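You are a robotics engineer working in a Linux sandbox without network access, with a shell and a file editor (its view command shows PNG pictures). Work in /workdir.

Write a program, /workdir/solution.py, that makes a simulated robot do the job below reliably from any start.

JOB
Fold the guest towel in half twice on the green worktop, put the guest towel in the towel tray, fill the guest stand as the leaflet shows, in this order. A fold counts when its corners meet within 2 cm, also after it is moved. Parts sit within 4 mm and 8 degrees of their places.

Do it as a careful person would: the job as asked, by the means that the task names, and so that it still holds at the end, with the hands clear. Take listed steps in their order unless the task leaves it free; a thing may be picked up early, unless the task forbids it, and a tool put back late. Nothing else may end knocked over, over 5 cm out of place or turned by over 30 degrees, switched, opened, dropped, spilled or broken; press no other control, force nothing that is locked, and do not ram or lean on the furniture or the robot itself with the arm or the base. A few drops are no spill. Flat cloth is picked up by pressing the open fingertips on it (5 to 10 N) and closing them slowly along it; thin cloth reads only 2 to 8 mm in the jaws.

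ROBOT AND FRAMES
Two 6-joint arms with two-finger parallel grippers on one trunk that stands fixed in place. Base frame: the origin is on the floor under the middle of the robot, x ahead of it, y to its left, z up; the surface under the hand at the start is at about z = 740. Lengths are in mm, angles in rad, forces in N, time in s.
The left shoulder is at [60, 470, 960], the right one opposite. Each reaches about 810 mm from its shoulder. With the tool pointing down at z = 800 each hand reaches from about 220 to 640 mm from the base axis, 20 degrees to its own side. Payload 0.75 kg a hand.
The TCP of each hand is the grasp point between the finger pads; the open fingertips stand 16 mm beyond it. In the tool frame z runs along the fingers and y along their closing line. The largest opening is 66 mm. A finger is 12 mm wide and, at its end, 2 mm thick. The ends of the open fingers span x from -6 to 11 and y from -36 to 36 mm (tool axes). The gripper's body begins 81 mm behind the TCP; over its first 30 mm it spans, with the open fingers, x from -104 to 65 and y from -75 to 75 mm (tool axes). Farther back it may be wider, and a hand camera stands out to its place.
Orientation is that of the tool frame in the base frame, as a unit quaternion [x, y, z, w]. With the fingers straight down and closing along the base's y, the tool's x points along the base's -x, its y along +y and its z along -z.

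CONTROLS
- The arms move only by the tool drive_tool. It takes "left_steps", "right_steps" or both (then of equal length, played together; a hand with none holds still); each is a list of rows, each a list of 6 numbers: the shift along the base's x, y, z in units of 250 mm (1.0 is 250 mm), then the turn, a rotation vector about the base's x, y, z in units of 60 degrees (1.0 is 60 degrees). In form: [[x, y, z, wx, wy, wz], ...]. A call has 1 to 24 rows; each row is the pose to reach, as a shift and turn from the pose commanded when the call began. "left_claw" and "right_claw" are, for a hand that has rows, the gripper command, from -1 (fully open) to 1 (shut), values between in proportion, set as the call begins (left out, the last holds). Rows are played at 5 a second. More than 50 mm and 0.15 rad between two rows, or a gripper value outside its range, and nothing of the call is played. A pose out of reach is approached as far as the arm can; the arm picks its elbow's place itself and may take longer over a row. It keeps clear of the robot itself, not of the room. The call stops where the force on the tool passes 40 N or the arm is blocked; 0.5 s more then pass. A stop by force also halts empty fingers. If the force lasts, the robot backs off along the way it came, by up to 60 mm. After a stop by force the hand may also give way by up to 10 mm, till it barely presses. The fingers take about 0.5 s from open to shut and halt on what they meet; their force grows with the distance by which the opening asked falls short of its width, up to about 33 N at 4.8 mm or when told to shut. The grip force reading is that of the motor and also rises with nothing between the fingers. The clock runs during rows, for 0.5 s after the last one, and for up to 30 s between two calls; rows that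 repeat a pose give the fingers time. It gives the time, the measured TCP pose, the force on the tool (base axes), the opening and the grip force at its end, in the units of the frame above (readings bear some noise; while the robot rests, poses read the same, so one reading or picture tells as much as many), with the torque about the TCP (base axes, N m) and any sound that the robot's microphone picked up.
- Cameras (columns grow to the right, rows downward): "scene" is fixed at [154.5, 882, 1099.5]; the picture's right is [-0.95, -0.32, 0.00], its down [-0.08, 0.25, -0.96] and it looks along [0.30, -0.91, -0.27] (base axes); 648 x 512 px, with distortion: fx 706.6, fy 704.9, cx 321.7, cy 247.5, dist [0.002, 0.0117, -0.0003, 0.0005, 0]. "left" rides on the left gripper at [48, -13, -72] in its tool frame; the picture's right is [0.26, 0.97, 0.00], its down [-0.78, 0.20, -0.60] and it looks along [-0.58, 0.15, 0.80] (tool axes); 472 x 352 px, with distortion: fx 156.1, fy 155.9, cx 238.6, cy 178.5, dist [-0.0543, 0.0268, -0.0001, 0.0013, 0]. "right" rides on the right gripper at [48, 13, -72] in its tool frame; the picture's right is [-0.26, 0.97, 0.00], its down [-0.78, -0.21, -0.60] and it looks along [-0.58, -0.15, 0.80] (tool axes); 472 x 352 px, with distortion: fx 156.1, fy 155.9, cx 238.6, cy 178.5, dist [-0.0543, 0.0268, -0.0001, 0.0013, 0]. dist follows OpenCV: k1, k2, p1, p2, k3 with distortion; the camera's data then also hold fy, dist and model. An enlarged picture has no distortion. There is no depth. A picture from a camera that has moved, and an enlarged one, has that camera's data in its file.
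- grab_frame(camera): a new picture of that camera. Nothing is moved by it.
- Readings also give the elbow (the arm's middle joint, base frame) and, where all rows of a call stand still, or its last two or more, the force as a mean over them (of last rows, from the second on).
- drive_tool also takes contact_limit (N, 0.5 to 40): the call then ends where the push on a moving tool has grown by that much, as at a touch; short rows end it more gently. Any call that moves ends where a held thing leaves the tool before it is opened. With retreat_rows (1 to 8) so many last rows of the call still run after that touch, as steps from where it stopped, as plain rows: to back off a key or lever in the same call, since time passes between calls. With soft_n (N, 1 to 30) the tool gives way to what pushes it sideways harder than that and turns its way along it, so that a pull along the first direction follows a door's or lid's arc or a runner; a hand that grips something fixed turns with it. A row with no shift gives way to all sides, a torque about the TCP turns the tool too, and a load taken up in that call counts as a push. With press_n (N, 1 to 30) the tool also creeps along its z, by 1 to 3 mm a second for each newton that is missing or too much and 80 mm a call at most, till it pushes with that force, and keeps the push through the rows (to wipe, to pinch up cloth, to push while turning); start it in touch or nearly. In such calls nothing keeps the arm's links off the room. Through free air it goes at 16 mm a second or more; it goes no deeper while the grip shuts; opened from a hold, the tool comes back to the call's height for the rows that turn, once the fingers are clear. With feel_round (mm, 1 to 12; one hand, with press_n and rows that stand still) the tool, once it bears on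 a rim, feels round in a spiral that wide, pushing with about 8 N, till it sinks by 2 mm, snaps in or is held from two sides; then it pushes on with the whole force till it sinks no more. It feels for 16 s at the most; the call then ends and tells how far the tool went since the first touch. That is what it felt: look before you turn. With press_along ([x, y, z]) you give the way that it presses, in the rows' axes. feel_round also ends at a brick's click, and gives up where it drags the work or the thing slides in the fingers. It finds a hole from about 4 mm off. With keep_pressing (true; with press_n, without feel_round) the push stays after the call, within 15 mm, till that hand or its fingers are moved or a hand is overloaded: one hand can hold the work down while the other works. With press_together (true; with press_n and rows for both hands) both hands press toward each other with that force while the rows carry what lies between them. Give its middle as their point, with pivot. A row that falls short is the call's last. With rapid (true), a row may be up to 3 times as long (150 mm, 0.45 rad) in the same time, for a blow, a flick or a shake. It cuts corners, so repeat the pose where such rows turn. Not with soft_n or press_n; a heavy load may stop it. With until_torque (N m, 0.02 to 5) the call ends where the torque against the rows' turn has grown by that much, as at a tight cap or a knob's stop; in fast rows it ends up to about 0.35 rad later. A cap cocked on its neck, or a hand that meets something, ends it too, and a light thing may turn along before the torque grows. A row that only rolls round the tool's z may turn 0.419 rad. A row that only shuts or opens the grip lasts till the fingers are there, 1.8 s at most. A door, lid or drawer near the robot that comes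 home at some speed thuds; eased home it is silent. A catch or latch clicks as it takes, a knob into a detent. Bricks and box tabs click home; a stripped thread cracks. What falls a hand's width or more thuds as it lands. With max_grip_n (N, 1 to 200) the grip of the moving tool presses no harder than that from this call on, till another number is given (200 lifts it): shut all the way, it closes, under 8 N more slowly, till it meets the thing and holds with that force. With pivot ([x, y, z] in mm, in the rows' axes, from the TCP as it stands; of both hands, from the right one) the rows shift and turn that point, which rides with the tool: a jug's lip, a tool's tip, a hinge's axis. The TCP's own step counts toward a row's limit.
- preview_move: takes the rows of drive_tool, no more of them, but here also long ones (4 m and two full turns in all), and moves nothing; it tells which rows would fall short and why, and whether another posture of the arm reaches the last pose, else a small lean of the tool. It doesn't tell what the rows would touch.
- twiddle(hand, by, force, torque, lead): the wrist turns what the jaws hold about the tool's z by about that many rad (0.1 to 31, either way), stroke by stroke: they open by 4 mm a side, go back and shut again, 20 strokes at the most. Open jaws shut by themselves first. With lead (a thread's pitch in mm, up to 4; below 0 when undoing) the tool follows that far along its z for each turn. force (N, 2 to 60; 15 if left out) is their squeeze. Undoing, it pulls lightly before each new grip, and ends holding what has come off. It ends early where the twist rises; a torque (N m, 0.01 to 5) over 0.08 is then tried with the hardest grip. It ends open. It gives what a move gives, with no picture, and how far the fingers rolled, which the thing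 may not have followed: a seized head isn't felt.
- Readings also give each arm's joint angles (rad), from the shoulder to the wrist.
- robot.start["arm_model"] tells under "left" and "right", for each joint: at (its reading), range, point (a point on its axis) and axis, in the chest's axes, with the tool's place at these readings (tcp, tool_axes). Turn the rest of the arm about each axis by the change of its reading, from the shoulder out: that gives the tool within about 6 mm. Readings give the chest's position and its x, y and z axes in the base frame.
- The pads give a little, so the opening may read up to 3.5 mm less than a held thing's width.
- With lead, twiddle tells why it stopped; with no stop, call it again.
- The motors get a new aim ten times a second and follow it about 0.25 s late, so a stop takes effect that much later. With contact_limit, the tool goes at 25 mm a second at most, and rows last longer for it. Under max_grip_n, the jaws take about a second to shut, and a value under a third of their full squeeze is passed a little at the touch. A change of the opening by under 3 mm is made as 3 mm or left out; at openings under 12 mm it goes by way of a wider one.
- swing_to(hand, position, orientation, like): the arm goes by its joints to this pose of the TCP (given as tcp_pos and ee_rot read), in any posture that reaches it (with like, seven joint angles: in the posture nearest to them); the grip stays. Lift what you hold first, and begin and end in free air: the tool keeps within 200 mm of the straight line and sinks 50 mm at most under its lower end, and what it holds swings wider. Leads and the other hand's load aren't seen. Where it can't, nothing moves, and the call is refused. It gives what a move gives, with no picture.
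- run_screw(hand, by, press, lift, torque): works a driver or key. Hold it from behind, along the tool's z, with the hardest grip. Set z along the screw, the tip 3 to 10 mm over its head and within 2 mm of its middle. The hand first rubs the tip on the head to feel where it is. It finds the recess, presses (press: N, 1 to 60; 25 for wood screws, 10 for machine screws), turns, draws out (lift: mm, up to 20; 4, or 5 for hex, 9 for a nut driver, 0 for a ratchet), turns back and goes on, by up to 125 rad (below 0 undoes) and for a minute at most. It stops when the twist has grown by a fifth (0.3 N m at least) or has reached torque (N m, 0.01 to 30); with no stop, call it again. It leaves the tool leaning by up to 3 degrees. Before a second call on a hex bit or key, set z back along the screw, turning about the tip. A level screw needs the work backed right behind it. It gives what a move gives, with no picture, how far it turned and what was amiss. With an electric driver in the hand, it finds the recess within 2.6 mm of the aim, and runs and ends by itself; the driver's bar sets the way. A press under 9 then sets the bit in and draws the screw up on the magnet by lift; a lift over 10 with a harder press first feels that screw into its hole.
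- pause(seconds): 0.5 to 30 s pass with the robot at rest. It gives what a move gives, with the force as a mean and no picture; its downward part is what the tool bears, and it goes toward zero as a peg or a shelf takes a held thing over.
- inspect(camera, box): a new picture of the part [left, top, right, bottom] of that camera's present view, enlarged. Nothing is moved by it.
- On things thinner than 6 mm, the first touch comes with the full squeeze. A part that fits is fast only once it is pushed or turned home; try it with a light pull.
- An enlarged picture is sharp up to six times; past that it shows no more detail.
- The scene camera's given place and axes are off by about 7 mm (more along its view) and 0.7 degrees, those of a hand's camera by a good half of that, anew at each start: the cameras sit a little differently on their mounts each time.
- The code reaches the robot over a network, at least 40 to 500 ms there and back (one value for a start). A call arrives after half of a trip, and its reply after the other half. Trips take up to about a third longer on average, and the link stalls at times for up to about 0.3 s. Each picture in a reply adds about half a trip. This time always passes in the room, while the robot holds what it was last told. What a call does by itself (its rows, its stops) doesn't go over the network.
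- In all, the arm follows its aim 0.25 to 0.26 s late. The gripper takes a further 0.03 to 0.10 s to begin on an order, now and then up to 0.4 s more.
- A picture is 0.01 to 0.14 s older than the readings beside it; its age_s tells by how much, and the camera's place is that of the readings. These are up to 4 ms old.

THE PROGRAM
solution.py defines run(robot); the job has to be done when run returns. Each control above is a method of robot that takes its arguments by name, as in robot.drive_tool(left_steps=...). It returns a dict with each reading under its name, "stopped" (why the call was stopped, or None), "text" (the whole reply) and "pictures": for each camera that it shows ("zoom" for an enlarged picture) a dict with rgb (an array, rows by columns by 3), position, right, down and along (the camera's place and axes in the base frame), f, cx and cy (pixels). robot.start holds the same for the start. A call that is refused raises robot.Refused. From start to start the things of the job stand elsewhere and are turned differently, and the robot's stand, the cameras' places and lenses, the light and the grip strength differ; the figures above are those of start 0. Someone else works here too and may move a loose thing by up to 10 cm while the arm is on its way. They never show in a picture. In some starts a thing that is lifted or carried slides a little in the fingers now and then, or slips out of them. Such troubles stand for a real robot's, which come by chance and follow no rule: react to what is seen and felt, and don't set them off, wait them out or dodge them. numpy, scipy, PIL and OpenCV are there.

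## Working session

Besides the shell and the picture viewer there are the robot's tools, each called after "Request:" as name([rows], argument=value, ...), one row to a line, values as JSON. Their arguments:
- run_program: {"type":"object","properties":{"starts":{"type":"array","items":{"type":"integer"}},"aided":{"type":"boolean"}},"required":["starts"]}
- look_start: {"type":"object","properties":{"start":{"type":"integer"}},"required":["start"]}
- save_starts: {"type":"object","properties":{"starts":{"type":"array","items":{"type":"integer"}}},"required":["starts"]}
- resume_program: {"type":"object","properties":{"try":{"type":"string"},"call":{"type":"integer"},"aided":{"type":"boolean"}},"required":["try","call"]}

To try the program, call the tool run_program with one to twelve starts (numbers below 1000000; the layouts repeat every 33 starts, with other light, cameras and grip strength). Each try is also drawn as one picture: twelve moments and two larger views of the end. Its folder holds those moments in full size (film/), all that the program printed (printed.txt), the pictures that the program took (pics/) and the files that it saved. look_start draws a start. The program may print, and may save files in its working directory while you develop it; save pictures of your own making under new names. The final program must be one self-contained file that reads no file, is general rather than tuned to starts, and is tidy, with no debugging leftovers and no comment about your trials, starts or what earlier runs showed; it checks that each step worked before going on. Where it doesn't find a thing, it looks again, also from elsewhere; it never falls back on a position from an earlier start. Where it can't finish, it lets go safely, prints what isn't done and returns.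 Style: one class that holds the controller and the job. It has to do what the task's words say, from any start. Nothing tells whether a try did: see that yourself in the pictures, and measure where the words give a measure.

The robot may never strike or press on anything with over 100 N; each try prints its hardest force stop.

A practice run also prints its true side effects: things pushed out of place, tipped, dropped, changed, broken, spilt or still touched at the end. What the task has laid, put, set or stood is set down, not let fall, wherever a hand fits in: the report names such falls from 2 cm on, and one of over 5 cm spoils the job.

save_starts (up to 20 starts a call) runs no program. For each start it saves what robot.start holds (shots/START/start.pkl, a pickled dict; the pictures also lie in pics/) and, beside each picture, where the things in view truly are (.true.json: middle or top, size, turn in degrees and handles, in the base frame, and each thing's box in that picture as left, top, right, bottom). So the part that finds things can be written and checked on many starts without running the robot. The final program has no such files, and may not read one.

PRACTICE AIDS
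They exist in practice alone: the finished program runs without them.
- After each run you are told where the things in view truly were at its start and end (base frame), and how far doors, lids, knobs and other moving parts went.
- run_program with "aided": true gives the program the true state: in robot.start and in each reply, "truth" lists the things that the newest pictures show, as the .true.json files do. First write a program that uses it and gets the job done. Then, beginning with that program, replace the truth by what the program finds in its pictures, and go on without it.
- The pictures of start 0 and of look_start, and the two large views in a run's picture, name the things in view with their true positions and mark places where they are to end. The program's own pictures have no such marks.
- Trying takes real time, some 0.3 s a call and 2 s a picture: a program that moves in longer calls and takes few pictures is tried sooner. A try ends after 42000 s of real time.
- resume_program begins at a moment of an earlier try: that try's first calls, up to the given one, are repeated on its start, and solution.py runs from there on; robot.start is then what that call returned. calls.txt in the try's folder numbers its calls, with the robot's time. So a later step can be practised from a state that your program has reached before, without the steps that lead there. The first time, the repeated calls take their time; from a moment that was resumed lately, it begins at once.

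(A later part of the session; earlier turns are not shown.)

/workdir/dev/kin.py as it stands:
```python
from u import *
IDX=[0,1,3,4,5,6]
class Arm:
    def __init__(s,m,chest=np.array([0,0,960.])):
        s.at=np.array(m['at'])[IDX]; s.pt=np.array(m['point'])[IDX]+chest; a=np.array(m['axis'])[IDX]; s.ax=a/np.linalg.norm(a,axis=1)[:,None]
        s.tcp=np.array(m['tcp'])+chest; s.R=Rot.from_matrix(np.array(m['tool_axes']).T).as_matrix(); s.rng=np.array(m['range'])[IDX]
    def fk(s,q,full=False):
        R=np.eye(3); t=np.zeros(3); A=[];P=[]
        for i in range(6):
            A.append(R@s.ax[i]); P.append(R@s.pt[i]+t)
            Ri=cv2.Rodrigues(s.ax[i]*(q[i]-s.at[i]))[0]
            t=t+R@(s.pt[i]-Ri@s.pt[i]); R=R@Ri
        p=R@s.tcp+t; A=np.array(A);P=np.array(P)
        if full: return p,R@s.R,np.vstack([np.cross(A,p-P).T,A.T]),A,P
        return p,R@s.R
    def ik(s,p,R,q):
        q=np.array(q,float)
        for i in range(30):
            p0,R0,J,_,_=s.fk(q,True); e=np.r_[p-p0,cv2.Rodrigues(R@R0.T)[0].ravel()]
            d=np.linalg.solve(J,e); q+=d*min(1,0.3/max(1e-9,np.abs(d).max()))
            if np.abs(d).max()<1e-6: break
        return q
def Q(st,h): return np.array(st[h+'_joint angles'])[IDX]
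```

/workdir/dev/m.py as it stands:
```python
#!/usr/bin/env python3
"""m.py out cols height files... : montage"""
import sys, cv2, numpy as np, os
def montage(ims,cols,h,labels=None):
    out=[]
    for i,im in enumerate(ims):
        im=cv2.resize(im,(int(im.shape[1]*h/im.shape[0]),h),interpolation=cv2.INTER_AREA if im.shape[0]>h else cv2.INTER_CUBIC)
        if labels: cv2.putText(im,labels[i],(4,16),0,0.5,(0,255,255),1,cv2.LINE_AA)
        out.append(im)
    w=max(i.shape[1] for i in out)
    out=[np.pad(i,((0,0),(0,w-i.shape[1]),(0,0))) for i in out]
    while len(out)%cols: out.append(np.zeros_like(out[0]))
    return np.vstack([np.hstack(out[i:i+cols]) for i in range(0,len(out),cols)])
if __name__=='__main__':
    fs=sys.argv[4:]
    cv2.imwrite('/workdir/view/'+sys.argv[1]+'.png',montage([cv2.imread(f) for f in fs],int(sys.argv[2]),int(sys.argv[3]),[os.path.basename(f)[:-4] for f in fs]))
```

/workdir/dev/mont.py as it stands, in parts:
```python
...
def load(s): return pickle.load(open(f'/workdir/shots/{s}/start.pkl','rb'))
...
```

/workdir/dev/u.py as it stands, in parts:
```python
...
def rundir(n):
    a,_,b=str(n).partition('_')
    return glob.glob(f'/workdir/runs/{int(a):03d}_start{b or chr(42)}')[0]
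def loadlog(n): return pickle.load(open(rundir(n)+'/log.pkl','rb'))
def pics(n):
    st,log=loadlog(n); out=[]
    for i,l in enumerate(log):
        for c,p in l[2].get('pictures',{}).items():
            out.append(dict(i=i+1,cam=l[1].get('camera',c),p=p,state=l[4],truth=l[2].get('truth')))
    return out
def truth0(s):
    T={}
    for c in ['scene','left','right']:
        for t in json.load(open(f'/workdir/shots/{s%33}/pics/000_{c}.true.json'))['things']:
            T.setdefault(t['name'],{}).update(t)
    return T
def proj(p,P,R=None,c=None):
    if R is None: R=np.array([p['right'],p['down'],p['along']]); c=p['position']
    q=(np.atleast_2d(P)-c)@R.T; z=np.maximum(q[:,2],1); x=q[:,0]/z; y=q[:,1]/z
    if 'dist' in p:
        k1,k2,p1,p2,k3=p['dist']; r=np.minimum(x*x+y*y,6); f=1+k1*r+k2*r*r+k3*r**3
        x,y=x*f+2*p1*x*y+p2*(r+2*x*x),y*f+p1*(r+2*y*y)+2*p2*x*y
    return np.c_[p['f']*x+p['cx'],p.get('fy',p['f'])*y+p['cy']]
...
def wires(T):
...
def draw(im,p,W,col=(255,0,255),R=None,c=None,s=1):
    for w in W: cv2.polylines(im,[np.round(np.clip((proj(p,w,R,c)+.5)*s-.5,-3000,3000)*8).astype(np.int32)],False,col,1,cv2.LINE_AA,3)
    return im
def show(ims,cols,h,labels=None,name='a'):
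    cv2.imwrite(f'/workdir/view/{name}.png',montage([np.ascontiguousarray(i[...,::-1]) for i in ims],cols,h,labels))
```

View /workdir/view/a.png

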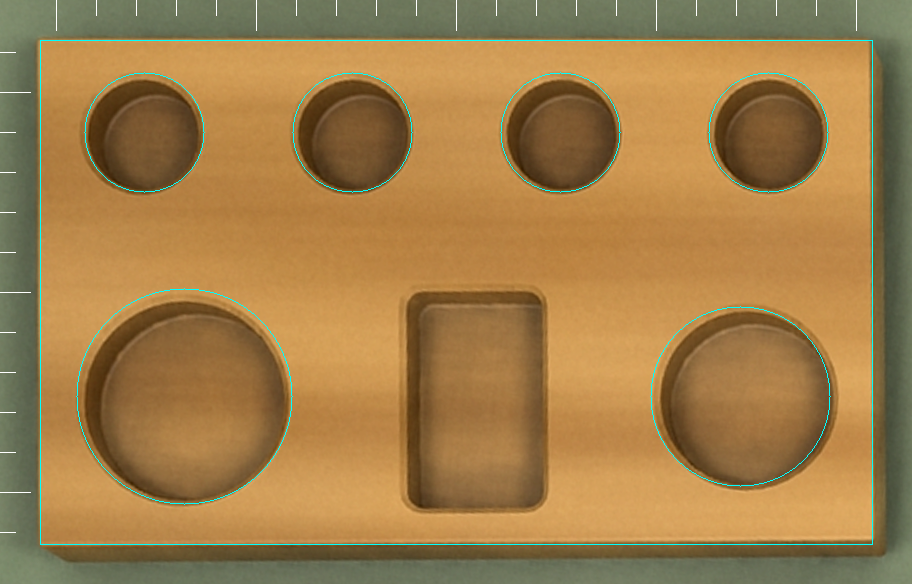

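```bash
cd /workdir/dev; cat > pnp.py <<'E'
from kin import *
from scipy.ndimage import map_coordinates, gaussian_filter
from scipy.optimize import least_squares
def stand_model():
    P=[];N=[];K=[]
    for u,v,r in [(-78,40,14.3),(-26,40,14.3),(26,40,14.3),(78,40,14.3),(-68,-27,25.8),(72,-26.5,22.3)]:
        for a in np.linspace(0,2*np.pi,int(r*1.6),endpoint=False):
            P.append((u+r*np.cos(a),v+r*np.sin(a),21));N.append((np.cos(a),np.sin(a),0));K.append(0)
    for (cu,cv,hu,hv,z,k,m) in [(4.5,-27,17.5,27.5,21,0,4),(0,0,104,63,22,1,2),(0,0,104,63,0,2,2)]:
        for sg in(-1,1):
            for t in np.arange(-hu+m,hu-m,4): P.append((cu+t,cv+sg*hv,z));N.append((0,sg,0));K.append(k)
            for t in np.arange(-hv+m,hv-m,4): P.append((cu+sg*hu,cv+t,z));N.append((sg,0,0));K.append(k)
    return np.array(P,float),np.array(N,float),np.array(K)
def fit(p,t,R,c,dbg=False):
    im=p['rgb'].astype(np.float32)+4
    L=gaussian_filter(np.log(im.mean(2)),0.7); W=gaussian_filter(np.log(im[...,0]/im[...,1]),0.7)
    dark=cv2.dilate((im.max(2)<45).astype(np.uint8),np.ones((7,7)))
    P,N,K=stand_model(); Rz=Rot.from_euler('z',t['yaw'],degrees=True).as_matrix()
    P=P@Rz.T+[*t['centre'][:2],740]; N=N@Rz.T; Tn=np.cross([0,0,1],N)
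    R0,c0=R.copy(),c.copy(); x=np.zeros(6)
    f=lambda x:(R0@Rot.from_rotvec(x[:3]/200).as_matrix().T,c0+x[3:]+np.cross(x[:3]/200,c0-P.mean(0))*0)
    # coarse: shift search
    best=None
    for rad in (14,10,6,4,3,2,2):
        R,c=f(x); facing=((c-P)*N).sum(1)>0
        uv=proj(p,P,R,c); tg=proj(p,P+Tn,R,c)-uv; n=np.c_[tg[:,1],-tg[:,0]]; n/=np.linalg.norm(n,axis=1)[:,None]+1e-9
        n*=np.sign(((proj(p,P+N,R,c)-uv)*n).sum(1))[:,None]
        ok=((K==0)|((K==1)&~facing)|((K==2)&facing&(rad>3)))&(uv[:,0]>3)&(uv[:,0]<im.shape[1]-4)&(uv[:,1]>3)&(uv[:,1]<im.shape[0]-4)
        if rad>6: ok&=K>0
        s=np.arange(-rad-1,rad+1.01,0.25); S=uv[:,None]+s[None,:,None]*n[:,None]
        g=lambda I,o=1:map_coordinates(I,[S[...,1],S[...,0]],order=o,mode='nearest')
        prof=np.where((K==0)[:,None],g(L),-g(W)*1.5); d=prof[:,8:]-prof[:,:-8]; d[g(dark,0)[:,4:-4]>0]=0
        j=d.argmax(1); ok&=(d.max(1)>0.1)&(j>0)&(j<d.shape[1]-1)
        tgt=uv+s[4:-4][j][:,None]*n
        res=lambda x:np.r_[((proj(p,P[ok],*f(x))-tgt[ok])*n[ok]).sum(1),x*0.02]
        x=least_squares(res,x,loss='soft_l1' if rad>4 else 'cauchy',f_scale=rad/5).x
    r=res(x)[:-6]
    return (*f(x),np.median(np.abs(r)),ok.sum(),(np.abs(r)<0.7).mean())
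if __name__=='__main__':
  np.set_printoptions(precision=1)
  for run in sys.argv[1:]:
    st,log=loadlog(run); T=truth0(int(rundir(run).split('start')[1])); ims=[]; print(run)
    for q in pics(run):
        if q['cam']!='left': continue
        p=q['p']; R=np.array([p['right'],p['down'],p['along']]); R=Rot.from_matrix(R).as_matrix(); c=p['position']
        R1,c1,m,n,fr=fit(p,T['guest stand'],R,c)
        D=R1.T@R; tcp=np.array(q['state']['left_tcp_pos']); tcp1=c1+D@(tcp-c)
        A=Arm(st['arm_model']['left']); qq=Q(q['state'],'left'); Rt=Rot.from_quat(q['state']['left_ee_rot']).as_matrix()
        qa=A.ik(tcp,Rt,qq); qb=A.ik(tcp1,D@Rt,qq)
        print(q['i'],np.round(qq,2).tolist(),'rot',np.degrees(Rot.from_matrix(D).as_rotvec()),'tcp',tcp1-tcp,'dq',np.round((qb-qa)*1e3).astype(int),'%.2f %d %.2f'%(m,n,fr))
        ims.append(draw(p['rgb'].copy(),p,wires(T)[0:],R=R1,c=c1))
  show(ims[:12],4,300)
E
python3 pnp.py 6_24 6_0 6_13 4
```

```text
6_24
11 [0.39, 0.61, 1.27, 0.01, 1.26, 0.39] rot [3.9 2.  1.8] tcp [ 5.4  2.3 -9.4] dq [ 11  69 -89 -50  80  56] 0.26 298 0.78
14 [0.4, 0.61, 1.26, 0.01, 1.26, 0.39] rot [3.9 1.9 1.8] tcp [ 5.8  2.2 -9.5] dq [ 10  70 -91 -49  79  55] 0.25 302 0.77
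20 [0.38, 0.67, 1.2, 0.01, 1.3, 0.37] rot [4.1 2.  1.8] tcp [ 5.   2.1 -9.7] dq [ 12  71 -95 -52  82  57] 0.26 304 0.71
26 [0.38, 0.64, 1.22, 0.01, 1.32, 0.38] rot [3.8 2.  1.9] tcp [ 5.3  2.9 -9.7] dq [  9  70 -90 -47  78  53] 0.27 299 0.78
33 [0.38, 0.59, 1.33, 0.01, 1.26, 0.37] rot [3.9 1.9 2. ] tcp [ 5.2  2.5 -9.7] dq [ 10  65 -80 -49  71  61] 0.28 255 0.72
39 [0.38, 0.62, 1.25, 0.01, 1.27, 0.38] rot [3.9 2.  1.8] tcp [ 5.3  2.2 -9.2] dq [ 11  69 -91 -50  81  57] 0.28 302 0.75
45 [0.38, 0.65, 1.22, 0.01, 1.3, 0.37] rot [3.9 1.8 1.8] tcp [ 4.6  2.8 -9.6] dq [ 11  65 -82 -50  73  56] 0.27 309 0.73
51 [0.54, 0.21, 1.9, 0.02, 1.06, -0.16] rot [4.1 1.3 1.2] tcp [ 5.5  2.  -9.8] dq [ 13  60 -49 -53  46  62] 0.27 218 0.79
54 [0.55, 0.21, 1.9, 0.02, 1.04, -0.16] rot [3.9 1.2 2.2] tcp [  4.8  -0.2 -10. ] dq [ 17  60 -50 -51  45  82] 0.28 196 0.88
60 [0.54, 0.2, 1.88, 0.02, 1.1, -0.17] rot [4.1 1.2 1.5] tcp [  5.2   1.4 -10.2] dq [ 15  60 -48 -53  44  66] 0.25 221 0.81
66 [0.56, 0.19, 1.86, 0.02, 1.1, -0.15] rot [4.  1.2 1.5] tcp [  5.5   1.7 -10. ] dq [ 13  59 -46 -52  43  64] 0.25 220 0.79
73 [0.55, 0.19, 1.89, 0.02, 1.07, -0.16] rot [4.  1.2 1.5] tcp [ 5.4  1.3 -9.9] dq [ 14  59 -48 -53  44  66] 0.26 218 0.78
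79 [0.58, 0.21, 1.87, 0.02, 1.06, -0.13] rot [4.  1.  1.5] tcp [  5.4   1.5 -10.2] dq [ 14  58 -47 -54  43  65] 0.26 212 0.81
85 [0.6, 0.24, 1.83, 0.02, 1.08, -0.11] rot [4.  1.  1.7] tcp [  5.7   1.5 -10.2] dq [ 12  59 -48 -51  44  65] 0.26 211 0.82
6_0
11 [0.64, 0.61, 1.25, 0.01, 1.28, 0.63] rot [ 2.7 -2.3 -1.2] tcp [ 1.8 -5.7  3.9] dq [ 31  12 -33 -64  19  28] 0.27 252 0.73
14 [0.64, 0.62, 1.24, 0.01, 1.28, 0.64] rot [ 2.7 -2.4 -1.1] tcp [ 1.1 -6.1  3.9] dq [ 33   9 -28 -66  15  31] 0.26 254 0.73
20 [0.61, 0.66, 1.18, 0.01, 1.3, 0.61] rot [ 2.7 -2.1 -1.3] tcp [ 1.5 -5.5  4.1] dq [ 29  11 -33 -61  20  23] 0.26 313 0.75
26 [0.63, 0.65, 1.2, 0.01, 1.32, 0.63] rot [ 2.5 -2.4 -1.1] tcp [ 1.1 -5.   4.1] dq [ 30   4 -21 -62   9  27] 0.30 256 0.75
33 [0.62, 0.6, 1.31, 0.01, 1.27, 0.62] rot [ 2.7 -2.4 -1.3] tcp [ 1.6 -5.5  4.3] dq [ 32   7 -27 -65  15  29] 0.30 259 0.72
39 [0.62, 0.63, 1.24, 0.01, 1.27, 0.62] rot [ 2.7 -2.2 -1.3] tcp [ 1.2 -5.7  4.2] dq [ 32   9 -29 -64  18  28] 0.28 256 0.75
45 [0.62, 0.65, 1.2, 0.01, 1.31, 0.62] rot [ 2.5 -2.3 -1.2] tcp [ 1.5 -5.1  4. ] dq [ 30   7 -25 -62  12  24] 0.26 310 0.76
51 [0.86, 0.29, 1.78, 0.01, 1.09, 0.16] rot [ 1.4 -3.  -1.5] tcp [ 1.5 -6.   4.2] dq [ 34   1 -16 -63   1  38] 0.27 207 0.73
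54 [0.86, 0.29, 1.78, 0.02, 1.07, 0.15] rot [ 1.4 -2.9 -1.8] tcp [ 0.9 -5.9  4.8] dq [ 34   0 -17 -62   5  32] 0.30 192 0.72
60 [0.85, 0.27, 1.77, 0.02, 1.12, 0.14] rot [ 1.7 -2.9 -1.6] tcp [ 1.5 -6.   4.7] dq [ 35   3 -22 -64   8  35] 0.27 213 0.72
66 [0.86, 0.27, 1.73, 0.02, 1.13, 0.16] rot [ 1.  -2.8 -1.8] tcp [ 2.1 -3.9  4.8] dq [ 26  -4 -11 -54  -3  18] 0.27 206 0.74
73 [0.85, 0.27, 1.78, 0.02, 1.1, 0.14] rot [ 1.6 -3.  -1.5] tcp [ 1.  -6.4  4.8] dq [ 37   2 -20 -65   6  41] 0.26 212 0.72
79 [0.88, 0.3, 1.73, 0.02, 1.11, 0.17] rot [ 1.  -2.9 -1.9] tcp [ 1.4 -4.3  4.7] dq [ 28  -5  -9 -57  -3  21] 0.25 199 0.76
85 [0.89, 0.33, 1.68, 0.02, 1.13, 0.18] rot [ 1.8 -3.1 -2.1] tcp [ 2.1 -6.3  3.6] dq [ 34   9 -26 -68  10  25] 0.27 213 0.73
6_13
11 [0.3, 0.52, 1.43, 0.0, 1.2, 0.3] rot [-0.3 -0.5  1. ] tcp [ 2.8 -0.9 -3.8] dq [ -1   7   1   3 -19  15] 0.29 244 0.73
14 [0.3, 0.52, 1.42, 0.0, 1.2, 0.3] rot [-0.3 -0.5  1. ] tcp [ 3.3 -1.  -4. ] dq [ -1  10  -3   3 -17  15] 0.39 252 0.73
20 [0.29, 0.58, 1.35, 0.0, 1.23, 0.28] rot [-0.3 -0.7  0.7] tcp [ 2.3 -0.8 -4.2] dq [  0   4   7   2 -25  12] 0.27 299 0.74
26 [0.3, 0.54, 1.39, 0.0, 1.24, 0.29] rot [-0.2 -0.5  1. ] tcp [ 3.1 -0.9 -4.2] dq [ -1  10  -3   2 -16  16] 0.32 245 0.76
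33 [0.29, 0.5, 1.48, 0.0, 1.19, 0.28] rot [-0.2 -0.8  1.1] tcp [ 2.1 -1.3 -3.9] dq [  2   4   7  -1 -25  22] 0.47 256 0.71
39 [0.29, 0.54, 1.41, 0.0, 1.2, 0.29] rot [-0.2 -0.6  1. ] tcp [ 2.8 -0.8 -4.2] dq [  0   8   1   1 -20  17] 0.26 243 0.73
45 [0.29, 0.56, 1.38, 0.0, 1.23, 0.29] rot [-0.3 -0.7  0.8] tcp [ 2.5 -0.9 -4.1] dq [ -1   5   6   3 -24  12] 0.27 294 0.76
51 [0.43, 0.11, 2.03, 0.01, 1.02, -0.27] rot [-0.6 -1.   1.5] tcp [ 1.1 -4.8 -4.3] dq [ 10   5  10   3 -36  33] 0.26 197 0.82
54 [0.44, 0.11, 2.04, 0.02, 0.99, -0.27] rot [-0.7 -1.1  1.3] tcp [ 0.8 -4.6 -4.6] dq [ 10   4  14   3 -40  31] 0.27 204 0.76
60 [0.42, 0.1, 2.01, 0.01, 1.05, -0.29] rot [-0.5 -1.1  1.4] tcp [ 0.9 -5.5 -4.5] dq [ 14   5  11   0 -37  38] 0.26 212 0.82
66 [0.44, 0.08, 2.0, 0.01, 1.05, -0.27] rot [-0.8 -1.   1.4] tcp [ 1.5 -4.7 -4.6] dq [  7   5  11   6 -38  29] 0.26 217 0.77
73 [0.43, 0.09, 2.03, 0.01, 1.02, -0.28] rot [-0.9 -1.1  1.2] tcp [ 0.7 -4.  -4.7] dq [  7   2  17   6 -42  24] 0.26 215 0.78
79 [0.48, 0.11, 2.01, 0.02, 1.02, -0.23] rot [-1.  -1.   1.1] tcp [ 1.6 -3.3 -5.1] dq [  2   4  15   9 -43  17] 0.25 201 0.77
85 [0.49, 0.14, 1.97, 0.02, 1.02, -0.21] rot [-0.7 -1.   1. ] tcp [ 1.7 -3.8 -4.5] dq [  6   6  10   3 -37  22] 0.27 208 0.78
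4
3 [0.78, 0.11, 1.66, 0.01, 1.4, 0.78] rot [ 2.2  1.9 -3.1] tcp [ 8.1  3.  -5.2] dq [-16  48 -45  -9  48 -68] 0.27 250 0.73
5 [0.63, 0.4, 1.54, 0.01, 1.2, 0.62] rot [ 2.4  1.7 -3.6] tcp [ 3.9  2.3 -5.4] dq [ -1  43 -50 -19  55 -58] 0.28 217 0.72
7 [0.62, 0.73, 1.04, 0.01, 1.37, 0.62] rot [ 2.4  2.3 -3.2] tcp [ 5.2  2.8 -6.2] dq [  -5   68 -103  -12   92  -58] 0.28 248 0.71
9 [0.46, 0.59, 1.36, 0.02, 1.24, -0.24] rot [ 1.4  4.4 -4. ] tcp [ 7.1  2.7 -3.6] dq [ -13   79 -124    4  126  -82] 0.25 174 0.76
11 [0.69, 0.58, 1.28, -0.0, 1.3, 1.39] rot [ 1.9  1.7 -3.5] tcp [ 4.1  5.1 -5. ] dq [ -9  37 -47 -10  54 -68] 0.27 268 0.73
13 [0.68, 0.58, 1.25, 0.02, 1.34, -0.72] rot [ 2.7  2.3 -3.4] tcp [ 4.8 -0.3 -4.3] dq [  0  65 -97 -15  93 -54] 0.29 263 0.72
15 [0.88, 0.7, 1.02, 0.01, 1.41, 0.88] rot [ 1.9  2.  -3.7] tcp [ 7.5  6.  -3.2] dq [-19  48 -75   3  77 -83] 0.30 164 0.79
17 [0.89, 0.7, 1.02, -0.01, 1.41, 1.58] rot [ 2.2  1.5 -3.2] tcp [ 6.1  5.8 -4.5] dq [-14  42 -60  -5  64 -70] 0.27 260 0.77
19 [0.38, 0.01, 2.12, 0.02, 1.04, -0.33] rot [ 2.1  2.4 -3.1] tcp [-2.7  0.5  1.4] dq [ 15  22 -31 -24  62 -27] 0.28 272 0.67
21 [0.58, 0.89, 0.41, 0.28, 2.13, 0.69] rot [ 2.4  4.6 -3.2] tcp [  3.1   5.2 -11.9] dq [ -7  41  -3 -15  68 -62] 0.26 296 0.84
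23 [0.88, 0.52, 1.5, -0.44, 0.91, 1.08] rot [ 3.7  0.8 -2.3] tcp [ 8.5  4.6 -5.1] dq [-12  37 -47  -6  47 -74] 0.46 302 0.65
25 [0.14, 0.24, 1.84, 0.04, 1.1, -1.12] rot [ 0.3  3.2 -4.2] tcp [ 7.6 -2.5 -9.9] dq [  5  73 -71  -4  57 -64] 0.32 237 0.71
27 [0.61, 0.38, 1.59, 0.0, 1.16, 0.59] rot [ 2.3  1.9 -3.4] tcp [ 4.6  2.1 -5.4] dq [ -3  46 -54 -16  58 -57] 0.35 204 0.74
```

```bash
cd /workdir/dev; python3 - <<'E'
from kin import *
for run in('6_24','6_0','6_13'):
  st,log=loadlog(run); h='left'
  A=Arm(st['arm_model'][h]); qp=Q(st,h); qcp=qp; D=[]
  for i,l in enumerate(log):
    if l[0] not in('drive_tool','pause'): continue
    r=l[2]; q0=Q(r,h); p=np.array(r[h+'_tcp_pos']); R=Rot.from_quat(r[h+'_ee_rot']).as_matrix()
    q=A.ik(p,R,q0); qc=A.ik(l[3][h][0],Rot.from_quat(l[3][h][1]).as_matrix(),q)
    if l[0]=='drive_tool' and i>10: D.append((i,q-qp,q-qc,np.hypot(*(p-A.pt[1])[:2])))
    qp=q
  for part in (D[:24],D[25:]):
    dq=np.array([d[1] for d in part])*1e3; e=np.array([d[2] for d in part])*1e3
    s=''
    for j in range(6):
        a=e[dq[:,j]>3,j]; b=e[dq[:,j]<-3,j]
        s+=' | J%d +:%5.1f(%.1f) -:%5.1f(%.1f)'%(j,np.mean(a),np.std(a),np.mean(b),np.std(b)) if len(a) and len(b) else ' | -'
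    print(run,int(part[0][3]),s)
E
```

```text
6_24 507  | J0 +: -6.3(2.3) -: -1.7(1.6) | J1 +:-11.2(2.4) -: 28.8(2.0) | J2 +:  1.9(4.9) -: 13.0(5.3) | - | J4 +: -2.0(3.1) -:  3.5(3.2) | J5 +:-10.7(2.4) -: -3.0(2.5)
6_24 376  | J0 +:-10.8(1.2) -: -6.0(2.0) | J1 +:-17.2(2.6) -: 17.3(0.5) | J2 +: -6.9(4.3) -:  7.7(1.6) | - | J4 +: 10.0(1.0) -: 17.8(4.0) | J5 +:-20.9(1.4) -:-15.1(2.6)
6_0 510  | J0 +: -4.8(1.1) -:  0.0(0.7) | J1 +:-19.1(1.6) -: 26.2(2.6) | J2 +:  0.3(5.9) -: 22.5(3.8) | - | J4 +: -7.6(2.8) -:  2.7(2.0) | J5 +: -6.3(1.0) -: -0.0(0.6)
6_0 404  | J0 +: -9.5(1.4) -: -5.0(1.1) | J1 +:-18.6(0.1) -: 15.1(3.1) | J2 +: -5.8(3.9) -:  9.8(1.0) | J3 +: 20.3(0.4) -: 17.6(0.0) | J4 +:  3.1(2.9) -: 12.5(2.2) | J5 +:-16.8(2.6) -:-13.9(3.1)
6_13 481  | J0 +: -3.8(0.8) -:  1.9(2.5) | J1 +:-10.1(5.6) -: 26.6(1.4) | J2 +:  3.6(2.6) -: 16.2(5.5) | - | J4 +: -9.6(4.8) -: -3.6(2.1) | J5 +: -6.7(0.9) -:  2.2(1.6)
6_13 343  | J0 +:-13.6(3.6) -: -6.3(3.1) | J1 +:-15.8(1.6) -:  2.5(12.2) | J2 +: -5.5(2.6) -:  7.6(4.7) | - | J4 +:  1.0(2.0) -: 12.4(3.2) | J5 +:-23.0(3.4) -:-15.7(4.0)
```

```bash
cd /workdir; df -h . | tail -1; mkdir -p src; cat > src/00_head.py <<'E'
"""Folds the guest towel twice, lays it in the tray and fills the guest stand."""
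from types import SimpleNamespace as Bag

import cv2
import numpy as np
from scipy import ndimage
from scipy.spatial.transform import Rotation

HANDS = ("left", "right")
UP = np.array([0.0, 0.0, 1.0])
TABLE = 740.0                  # height of the worktop

# The arm
JOINTS = [0, 1, 3, 4, 5, 6]    # the readings that belong to real joints
HAND_LENGTH = 200.0            # wrist to TCP
ARM_REACH = 580.0              # shoulder to wrist, short of the stretched arm
TIP = 16.0                     # fingertips beyond the TCP
OPEN = 66.0
JOINT_PLAY = np.array([2.5, 18.0, 7.0, 5.0, 3.5, 3.0]) / 1000


def unit(v):
    v = np.asarray(v, float)
    return v / (np.linalg.norm(v, axis=-1, keepdims=True) + 1e-12)


def length(v):
    return np.linalg.norm(v, axis=-1)


def turn(rotvec):
    return cv2.Rodrigues(np.asarray(rotvec, float))[0]


def rotvec(matrix):
    return Rotation.from_matrix(matrix).as_rotvec()


def heading(angle):
    return np.array([np.cos(angle), np.sin(angle), 0.0])


def bearing(v):
    return np.arctan2(v[1], v[0])


def wrap(angle, period=2 * np.pi):
    return (angle + period / 2) % period - period / 2


def at(xy, z):
    return np.array([xy[0], xy[1], z], float)


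def tool_axes(yaw, tilt=0.0, toward=None):
    """Fingers down, camera facing `yaw`, then leaned by `tilt` toward a heading."""
    toward = yaw if toward is None else toward
    return turn(heading(toward - np.pi / 2) * tilt) @ turn(UP * yaw) @ np.diag([-1.0, 1.0, -1.0])


class Failure(Exception):
    pass
E
cat > src/10_motion.py <<'E'


class Job:
    def __init__(self, robot):
        self.robot = robot
        self.state = robot.start
        self.arms = {hand: self.read_arm(hand) for hand in HANDS}

    # ------------------------------------------------------------------ kinematics

    def read_arm(self, hand):
        model = self.robot.start["arm_model"][hand]
        chest = np.array(self.robot.start["chest position"])
        points = np.array(model["point"])[JOINTS] + chest
        return Bag(zero=np.array(model["at"])[JOINTS], points=points, shoulder=points[1],
                   axes=unit(np.array(model["axis"])[JOINTS]), limits=np.array(model["range"])[JOINTS],
                   tcp=np.array(model["tcp"]) + chest, tool=turn(rotvec(np.array(model["tool_axes"]).T)),
                   lag=np.zeros(6))

    def chain(self, hand, q):
        """Pose of the TCP at these joint angles, and its Jacobian."""
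        arm = self.arms[hand]
        rot, shift = np.eye(3), np.zeros(3)
        axes, points = np.empty((6, 3)), np.empty((6, 3))
        for i in range(6):
            axes[i], points[i] = rot @ arm.axes[i], rot @ arm.points[i] + shift
            rot = rot @ turn(arm.axes[i] * (q[i] - arm.zero[i]))
            shift = points[i] - rot @ arm.points[i]
        tcp = rot @ arm.tcp + shift
        return tcp, rot @ arm.tool, np.vstack([np.cross(axes, tcp - points).T, axes.T])

    def solve(self, hand, pos, rot, q, chain):
        q = np.array(q, float)
        for _ in range(25):
            p, r, jac = chain(hand, q)
            scale = np.array([1, 1, 1, 200, 200, 200.0])
            miss = np.r_[pos - p, rotvec(rot @ r.T)] * scale
            if length(miss) < 0.02:
                break
            jac = jac * scale[:, None]
            step = np.linalg.solve(jac.T @ jac + 25 * np.eye(6), jac.T @ miss)
            q += step * min(1.0, 0.3 / np.abs(step).max())
            q[2] = max(q[2], 0.5)
        return q

    def joints(self, hand):
        """The joint readings, sharpened with the finer reading of the TCP."""
        rot = Rotation.from_quat(self.state[hand + "_ee_rot"]).as_matrix()
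        q = np.array(self.state[hand + "_joint angles"])[JOINTS]
        p, r, jac = self.chain(hand, q)
        miss = np.array(self.state[hand + "_tcp_pos"]) - p
        return q + jac[:3].T @ np.linalg.solve(jac[:3] @ jac[:3].T + 400 * np.eye(3), miss)

    def true_chain(self, hand, q):
        return self.chain(hand, q)

    def pose(self, hand):
        return self.true_chain(hand, self.joints(hand))[:2]

    def width(self, hand):
        return self.state[hand + "_gripper_width"]

    def stretch(self, hand, pos, rot):
        return length(pos - HAND_LENGTH * rot[:, 2] - self.arms[hand].shoulder)

    def outward(self, hand, pos):
        return bearing(pos[:2] - self.arms[hand].shoulder[:2])

    def least_tilt(self, hand, points, yaw, toward=None, most=1.5):
        """The smallest lean with which the hand reaches all these points, or None."""
        for tilt in np.arange(0, most + 0.01, 0.04):
            if self.stretch(hand, np.atleast_2d(points), tool_axes(yaw, tilt, toward)).max() <= ARM_REACH:
                return tilt
        return None

    # ------------------------------------------------------------------ motion

    def call(self, control, **arguments):
        reply = getattr(self.robot, control)(**arguments)
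        if "clock" in reply:
            self.state = reply
        return reply

    def plan_rows(self, paths, pace):
        """Poses along the waypoints, as many for each hand, at most `pace` mm apart."""
        here = {hand: self.pose(hand) for hand in paths}
        rows = {hand: [] for hand in paths}
        for stage in zip(*paths.values()):
            legs = {}
            for hand, (pos, rot) in zip(paths, stage):
                rot = here[hand][1] if rot is None else rot
                legs[hand] = (*here[hand], pos - here[hand][0], rotvec(rot @ here[hand][1].T))
                here[hand] = (pos, rot)
            count = max(max(length(leg[2]) / pace, length(leg[3]) / 0.11) for leg in legs.values())
            count = max(1, int(np.ceil(count - 0.05)))
            for hand, (pos, rot, shift, spin) in legs.items():
                rows[hand] += [(pos + shift * k / count, turn(spin * k / count) @ rot) for k in range(1, count + 1)]
        return rows

    def commands(self, hand, poses):
        """Rows for these poses, each joint led by the slack that its friction eats."""
        arm = self.arms[hand]
        q = turned_at = self.joints(hand)
        lag = arm.lag.copy()
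        base_pos, base_rot, _ = self.chain(hand, q + lag)
        rows, lags = [], []
        for pos, rot in poses:
            q = self.solve(hand, pos, rot, q, self.true_chain)
            play = JOINT_PLAY.copy()
            play[1] *= 0.3 + 0.7 * length((pos - 140 * rot[:, 2] - arm.shoulder)[:2]) / 480
            moved = np.abs(q - turned_at) > 0.0012
            lag = np.where(moved, np.sign(q - turned_at) * play, lag)
            turned_at = np.where(moved, q, turned_at)
            p, r, _ = self.chain(hand, q + lag)
            rows.append(np.r_[(p - base_pos) / 250, rotvec(r @ base_rot.T) / np.radians(60)])
            lags.append(lag)
        return np.array(rows), lags

    def follow(self, paths, pace=30.0, hold=0, grip=None, **options):
        """Moves one or both hands through true poses. Returns why it stopped early, or None."""
        poses = self.plan_rows(paths, pace)
        poses = {hand: rows + rows[-1:] * hold for hand, rows in poses.items()}
        while True:
            planned = {hand: self.commands(hand, rows[:20]) for hand, rows in poses.items()}
            steps = np.stack([np.vstack([np.zeros(6), rows]) for rows, _ in planned.values()])
            gaps = np.diff(steps, axis=1)
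            parts = np.ceil(np.maximum(length(gaps[..., :3]) * 250 / 48, length(gaps[..., 3:]) * np.radians(60) / 0.14)
                            .max(0) + 1e-6).astype(int)
            used = max(1, int((np.cumsum(parts) <= 24).sum()))
            arguments = dict(options)
            for hand, rows in zip(planned, steps):
                rows = [rows[i] + (rows[i + 1] - rows[i]) * (k + 1) / parts[i] for i in range(used) for k in range(parts[i])]
                arguments[hand + "_steps"] = np.round(rows[:24], 5).tolist()
                if grip and hand in grip:
                    arguments[hand + "_claw"] = float(np.clip(1 - 2 * grip[hand] / OPEN, -1, 1))
            stopped = self.call("drive_tool", **arguments)["stopped"]
            for hand in planned:
                self.arms[hand].lag = np.zeros(6) if stopped else planned[hand][1][used - 1]
            poses = {hand: rows[used:] for hand, rows in poses.items()}
            if stopped or not poses[hand]:
                return stopped

    def move(self, hand, *waypoints, rot=None, grip=None, **options):
        return self.follow({hand: [(np.array(p, float), rot) for p in waypoints]},
                           grip=None if grip is None else {hand: grip}, **options)

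    def settle(self, goals, within=1.0, tries=4):
        """Corrects until the hands rest at these poses."""
        for _ in range(tries):
            off = {hand: [goal] for hand, goal in goals.items()
                   if length(goal[0] - self.pose(hand)[0]) > within
                   or length(rotvec(goal[1] @ self.pose(hand)[1].T)) > 0.015 * within}
            if not off:
                return
            self.follow(off, hold=1)

    def stay(self, hands, rows=2, grip=None, **options):
        """A call whose rows stand still: for the fingers, or for pressing."""
        for hand in hands:
            options[hand + "_steps"] = [[0.0] * 6] * rows
            if grip is not None:
                options[hand + "_claw"] = float(np.clip(1 - 2 * grip / OPEN, -1, 1))
        return self.call("drive_tool", **options)
E
cat > dev/h.py <<'E'
"""dev harness: logging proxy, replay and truth helpers"""
import pickle, time, glob, os, numpy as np, cv2, traceback
np.set_printoptions(suppress=True,precision=1,linewidth=220)
def strip(r):
    r=dict(r); r['pictures']={c:dict({k:v for k,v in p.items() if k!='rgb'},png=cv2.imencode('.png',p['rgb'])[1]) for c,p in r.get('pictures',{}).items()}
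    return r
def unstrip(r):
    r=dict(r); r['pictures']={c:(dict(p,rgb=cv2.imdecode(p['png'],1)) if 'png' in p else p) for c,p in r.get('pictures',{}).items()}
    return r
class EndOfLog(BaseException): pass
def rundir(n):
    a,_,b=str(n).partition('_')
    return glob.glob(f'/workdir/runs/{int(a):03d}_start{b or chr(42)}*')[0]
class Proxy:
    def __init__(s,robot,replay=None,upto=None):
        s.live=robot; s.log=[]; s.old=[]; s.t0=time.time(); s.state=None
        s.Refused=robot.Refused if robot is not None else RuntimeError
        if replay:
            st,log=pickle.load(open(rundir(replay)+'/log.pkl','rb')); s.start=unstrip(st); s.old=log[:upto]
        else: s.start=robot.start
        s.last=s.state=s.start; s.truths={}; s.note(s.start)
    def note(s,r):
        for t in r.get('truth',[]): s.truths.setdefault(t['name'],{}).update(t)
    def __getattr__(s,name):
        def f(**k):
            n=len(s.log)
            if n<len(s.old):
                if s.old[n][0]!=name: print('REPLAY DIVERGED at',n+1,s.old[n][0],name); raise EndOfLog
                r=unstrip(s.old[n][2]); k=s.old[n][1]
            elif s.live is None: raise EndOfLog
            else: r=getattr(s.live,name)(**k)
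            if 'clock' in r: s.state=r
            s.last=r; s.note(r)
            s.log.append((name,k,strip(r),None,{a:b for a,b in s.state.items() if a not in('pictures','truth','text')}))
            if r.get('stopped'): print('  STOP',n+1,r['stopped'][:150])
            return r
        return f
    def save(s): pickle.dump((strip(s.start),s.log),open('log.pkl','wb'))
    def tag(s): return '[%d t%.0f r%.0f]'%(len(s.log),s.state['clock'],time.time()-s.t0)
    def corners(s): return np.array(s.truths['guest towel']['own_corners'])
    def tw(s,tag=''):
        t=s.truths['guest towel']; print(s.tag(),tag,'towel',np.array(t['own_corners']).astype(int).tolist(),t['lies_open'],{k:v for k,v in t.items() if k not in('own_corners','lies_open','name','corners','centre','top_z','box')} or '')
        return s.corners()
    def szoom(s,P,r=250):
        p=s.start['pictures']['scene']; q=np.array([p['right'],p['down'],p['along']])@(np.array(P)-p['position']); u=q[:2]/q[2]*p['f']+[p['cx'],p['cy']]; w=r*p['f']/q[2]
        b=np.clip([u[0]-w*1.26,u[1]-w,u[0]+w*1.26,u[1]+w],0,[648,512,648,512])
        return s.inspect(camera='scene',box=[int(v) for v in b])
def harness(robot,fn,replay=None,upto=None):
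    import sys,io
    x=Proxy(robot,replay,upto); out=sys.stdout; sys.stdout=open('out.txt','w',buffering=1)
    try: fn(x)
    except Exception: traceback.print_exc(file=sys.stdout)
    finally:
        print(x.tag(),'end'); sys.stdout=out; x.save()
E
cat > dev/build.sh <<'E'
#!/bin/bash
# build.sh experiment.py [replay upto]
cd /workdir; cat src/[0-8]*.py > dev/job.py
( cat src/[0-8]*.py; echo; echo; cat dev/$1; echo "
def run(robot):
    import sys; sys.path.insert(0,'/workdir/dev'); import h
    h.harness(robot,exp,${2:+'$2'}${2:+,}$3)" ) > solution.py
python3 -c "import ast;ast.parse(open('/workdir/solution.py').read())"
E
chmod +x dev/build.sh
python3 - <<'E'
import re
s=open('/workdir/dev/u.py').read()
s=s.replace("def loadlog(n): return pickle.load(open(rundir(n)+'/log.pkl','rb'))","from h import unstrip, rundir\nnp.set_printoptions(precision=2)\ndef loadlog(n):\n    st,log=pickle.load(open(rundir(n)+'/log.pkl','rb')); return unstrip(st),[(l[0],l[1],unstrip(l[2]),l[3],l[4]) for l in log]")
s+='''
def film(run,sel=None,cols=5,h=300,mark=True,name='a'):
    ims=[];lab=[]
    for r in ([run] if isinstance(run,(str,int)) else run):
      for k,q in enumerate(pics(r)):
        if sel is not None and not (sel(q) if callable(sel) else q['i'] in sel): continue
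        im=q['p']['rgb'].copy(); t=[t for t in q['truth'] or [] if t['name']=='guest towel']
        if t and mark:
            for k,uv in enumerate(proj(q['p'],np.array(t[0]['own_corners']))):
                if np.abs(uv).max()<2000: cv2.circle(im,tuple(uv.astype(int)),3,(0,255,255),1); cv2.putText(im,str(k),tuple(uv.astype(int)+4),0,0.6,(0,255,255),2)
        ims.append(im); lab.append(f"{r}:{q['i']}")
    show(ims,cols,h,lab,name)
'''
open('/workdir/dev/u.py','w').write(s)
E
cat > dev/t1.py <<'E'
def st(j,h,tag=''):
    p,R=j.pose(h); print(j.robot.tag(),tag,h,p,'F',j.state[h+'_contact_force'],'w',j.width(h),j.state[h+'_gripper_force'])
def lean(j,h,p,yaw=None,mn=0):
    o=j.outward(h,p); yaw=o if yaw is None else yaw
    t=j.least_tilt(h,p,yaw,o)
    return tool_axes(yaw,max(mn,1.2 if t is None else t),o)
def pinch(j,h,tip,inward,inset=15,opening=44,yaw=None):
    p=at(tip+unit(at(inward,0))*inset,TABLE)
    if yaw is None: yaw=j.outward(h,p)+np.clip(wrap(bearing(inward)-j.outward(h,p),np.pi),-0.6,0.6)
    t=j.least_tilt(h,p+UP*70,yaw); R=tool_axes(yaw,t)
    tcp=p-TIP*R[:,2]
    j.follow({h:[(tcp+UP*90,lean(j,h,tcp+UP*90,yaw,t)),(tcp+UP*35,R)]},grip={h:opening}); 
    j.move(h,tcp+UP*10,rot=R,hold=1); j.settle({h:(tcp+UP*10,R)},2); st(j,h,'above tilt %.2f'%t)
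    j.stay([h],4,press_n=7); st(j,h,'pressed')
    j.stay([h],3,grip=0,press_n=7); st(j,h,'shut'); j.arms[h].lag[:]=0
    return R
def exp(x):
    j=Job(x); c=x.tw()
    T=x.truths; tc=np.array(T['green worktop']['top']); 
    L=np.array([tc[0]-290,c[2][1]+90,TABLE]); d=heading(np.radians(-38)); n=np.cross(UP,d)
    pinch(j,'right',c[2],unit(c[1]-c[2])+unit(c[3]-c[2])); x.tw()
    mid=c.mean(0)
    top=at(mid,1235); yaw=j.outward('right',top)
    j.follow({'right':[(at(c[2]*.8+mid*.2,860),lean(j,'right',at(c[2],860))),(at(mid,1050),lean(j,'right',at(mid,1050))),(top,lean(j,'right',top))]}); st(j,'right'); x.tw('hang')
    top=at(L,1225); j.move('right',top,rot=lean(j,'right',top),hold=5,pace=15); x.szoom(at(L,1000),300); x.tw('hang')
    path=[at(L+d*s,TABLE+450-s) for s in (0,70,140,210,280)]
    j.follow({'right':[(p,lean(j,'right',p)) for p in path]},pace=20); st(j,'right'); x.szoom(L+d*150,250); c=x.tw('tail')
    p=at(c[0]-d*30,900); j.move('left',p,rot=lean(j,'left',p)); x.grab_frame(camera='left')
    pinch(j,'left',c[0],d); x.tw()
    M=L+d*220
    for span,z in ((380,1000),(425,1000)):
        a,b=at(M-d*span/2,z),at(M+d*span/2,z)
        j.follow({'left':[(a,lean(j,'left',a))],'right':[(b,lean(j,'right',b))]},pace=20,hold=3); st(j,'left'); st(j,'right'); x.szoom(at(M,900),280); x.tw('diag')
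    x.grab_frame(camera='left'); x.grab_frame(camera='right')
    pa=[];pb=[]
    for s,z in ((90,TABLE+200),(-95,TABLE+30)):
        a,b=at(M-d*212+n*s,z),at(M+d*212+n*s,z); pa.append((a,lean(j,'left',a))); pb.append((b,lean(j,'right',b)))
    j.follow({'left':pa,'right':pb},pace=15); x.szoom(M,280); x.tw('laid')
    j.stay(['right'],3,grip=50); p=j.pose('right')[0]+UP*200; j.move('right',p,rot=lean(j,'right',p,0.8)); x.grab_frame(camera='right');x.szoom(M,280); x.tw('free')
E
dev/build.sh t1.py
```

```text
/dev/vda        252G  1.6G   80G   2% /
```

Request:
run_program(starts=[25,8,31], aided=true)

```text
start 25: the program ran to its end; ended at 61 s after 29 calls; force stops 0; side effects: guest towel is still touched; picture: runs/007_start25/film.png
truly, at the start (base frame, mm): guest towel middle [480.0, -81.0, 764.0], its own corners [[397.0, -101.0, 743.0], [499.0, -141.0, 743.0], [623.0, -107.0, 743.0], [404.0, -84.0, 795.0]], 23% lying open; green worktop top [581.0, -11.0, 740.0], turned -87.0 degrees; towel tray top [421.0, -457.0, 744.0], turned -91.0 degrees; cotton pot middle [244.0, 321.0, 761.0], turned 43.0 degrees; guest tumbler middle [296.0, 563.0, 776.0], turned -121.0 degrees; wrapped guest soap middle [509.0, 53.0, 754.0], turned 124.0 degrees; blue miniature middle [507.0, 186.0, 777.0], turned 52.0 degrees; yellow miniature middle [319.0, 205.0, 777.0], turned -42.0 degrees; red miniature middle [320.0, 348.0, 777.0], turned -178.0 degrees; purple miniature middle [373.0, 207.0, 777.0], turned 111.0 degrees; pot lid middle [456.0, 506.0, 747.0], turned 162.0 degrees; tumbler cover middle [371.0, 98.0, 747.0], turned 11.0 degrees; guest stand middle [502.0, 330.0, 751.0], turned -87.0 degrees; leaflet middle [749.0, 191.0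, 873.0], turned -101.0 degrees; towel tray middle [421.0, -457.0, 752.0], turned -91.0 degrees
truly, at the end (base frame, mm): guest towel middle [310.0, -24.0, 757.0], its own corners [[252.0, -46.0, 758.0], [349.0, -90.0, 749.0], [472.0, -74.0, 743.0], [264.0, 90.0, 744.0]], 32% lying open; green worktop top [581.0, -11.0, 740.0], turned -87.0 degrees; towel tray top [421.0, -457.0, 744.0], turned -91.0 degrees; cotton pot middle [244.0, 321.0, 761.0], turned 43.0 degrees; wrapped guest soap middle [509.0, 53.0, 754.0], turned 124.0 degrees; blue miniature middle [507.0, 186.0, 777.0], turned 52.0 degrees; red miniature middle [320.0, 348.0, 777.0], turned -178.0 degrees; purple miniature middle [373.0, 207.0, 777.0], turned 111.0 degrees; pot lid middle [456.0, 506.0, 747.0], turned 162.0 degrees; tumbler cover middle [371.0, 98.0, 747.0], turned 11.0 degrees; towel tray middle [421.0, -457.0, 752.0], turned -91.0 degrees

start 8: the program ran to its end; ended at 53 s after 34 calls; force stops 0; side effects: guest towel is still touched; picture: runs/007_start8/film.png
truly, at the start (base frame, mm): guest towel middle [443.0, -131.0, 764.0], its own corners [[339.0, -139.0, 743.0], [441.0, -192.0, 743.0], [568.0, -202.0, 743.0], [374.0, -122.0, 797.0]], 22% lying open; green worktop top [598.0, -60.0, 740.0], turned -87.0 degrees; towel tray top [579.0, -452.0, 744.0], turned -87.0 degrees; cotton pot middle [396.0, 297.0, 761.0], turned 131.0 degrees; guest tumbler middle [388.0, 490.0, 776.0], turned -28.0 degrees; wrapped guest soap middle [467.0, 122.0, 754.0], turned 132.0 degrees; blue miniature middle [520.0, 450.0, 777.0], turned -23.0 degrees; yellow miniature middle [305.0, 82.0, 777.0], turned 78.0 degrees; red miniature middle [559.0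, 45.0, 777.0], turned -119.0 degrees; purple miniature middle [277.0, 353.0, 777.0], turned -3.0 degrees; pot lid middle [334.0, 4.0, 747.0], turned -116.0 degrees; tumbler cover middle [431.0, 27.0, 747.0], turned -162.0 degrees; guest stand middle [518.0, 281.0, 751.0], turned -87.0 degrees
truly, at the end (base frame, mm): guest towel middle [338.0, -142.0, 763.0], its own corners [[267.0, -146.0, 768.0], [249.0, -213.0, 743.0], [488.0, -172.0, 743.0], [286.0, -20.0, 743.0]], 28% lying open; green worktop top [598.0, -60.0, 740.0], turned -87.0 degrees; towel tray top [579.0, -452.0, 744.0], turned -87.0 degrees; cotton pot middle [396.0, 297.0, 761.0], turned 131.0 degrees; guest tumbler middle [388.0, 490.0, 776.0], turned -28.0 degrees; wrapped guest soap middle [467.0, 122.0, 754.0], turned 132.0 degrees; blue miniature middle [520.0, 450.0, 777.0], turned -23.0 degrees; yellow miniature middle [305.0, 82.0, 777.0], turned 78.0 degrees; red miniature middle [559.0, 45.0, 777.0], turned -119.0 degrees; purple miniature middle [277.0, 353.0, 777.0], turned -3.0 degrees; pot lid middle [334.0, 4.0, 747.0], turned -116.0 degrees; tumbler cover middle [431.0, 27.0, 747.0], turned -162.0 degrees; towel tray middle [579.0, -452.0, 752.0], turned -87.0 degrees

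start 31: the program ran to its end; ended at 63 s after 31 calls; force stops 0; side effects: guest towel is still touched; picture: runs/007_start31/film.png
truly, at the start (base frame, mm): guest towel middle [423.0, -21.0, 763.0], its own corners [[337.0, 0.0, 743.0], [411.0, -87.0, 743.0], [535.0, -116.0, 743.0], [349.0, 15.0, 778.0]], 24% lying open; green worktop top [578.0, -13.0, 740.0], turned -95.0 degrees; towel tray top [406.0, -411.0, 744.0], turned -126.0 degrees; cotton pot middle [300.0, 276.0, 761.0], turned -175.0 degrees; guest tumbler middle [410.0, 150.0, 776.0], turned 16.0 degrees; wrapped guest soap middle [489.0, 76.0, 754.0], turned 20.0 degrees; blue miniature middle [279.0, 130.0, 777.0], turned -137.0 degrees; yellow miniature middle [542.0, 488.0, 777.0], turned -25.0 degrees; red miniature middle [554.0, 50.0, 777.0], turned 131.0 degrees; purple miniature middle [376.0, 390.0, 777.0], turned 89.0 degrees; pot lid middle [417.0, 583.0, 747.0], turned 111.0 degrees; tumbler cover middle [428.0, 272.0, 747.0], turned -99.0 degrees; guest stand middle [545.0, 336.0, 751.0], turned -95.0 degrees; leaflet middle [724.0, 287.0, 873.0], turned -97.0 degrees
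truly, at the end (base frame, mm): guest towel middle [306.0, -49.0, 763.0], its own corners [[237.0, -96.0, 753.0], [303.0, -93.0, 743.0], [436.0, -75.0, 778.0], [235.0, -66.0, 743.0]], 22% lying open; green worktop top [578.0, -13.0, 740.0], turned -95.0 degrees; cotton pot middle [300.0, 276.0, 761.0], turned -175.0 degrees; guest tumbler middle [410.0, 150.0, 776.0], turned 16.0 degrees; wrapped guest soap middle [489.0, 76.0, 754.0], turned 20.0 degrees; blue miniature middle [279.0, 130.0, 777.0], turned -137.0 degrees; yellow miniature middle [542.0, 488.0, 777.0], turned -25.0 degrees; red miniature middle [554.0, 50.0, 777.0], turned 131.0 degrees; purple miniature middle [376.0, 390.0, 777.0], turned 89.0 degrees; tumbler cover middle [428.0, 272.0, 747.0], turned -99.0 degrees; towel tray middle [403.0, -416.0, 752.0], turned -128.0 degrees
```

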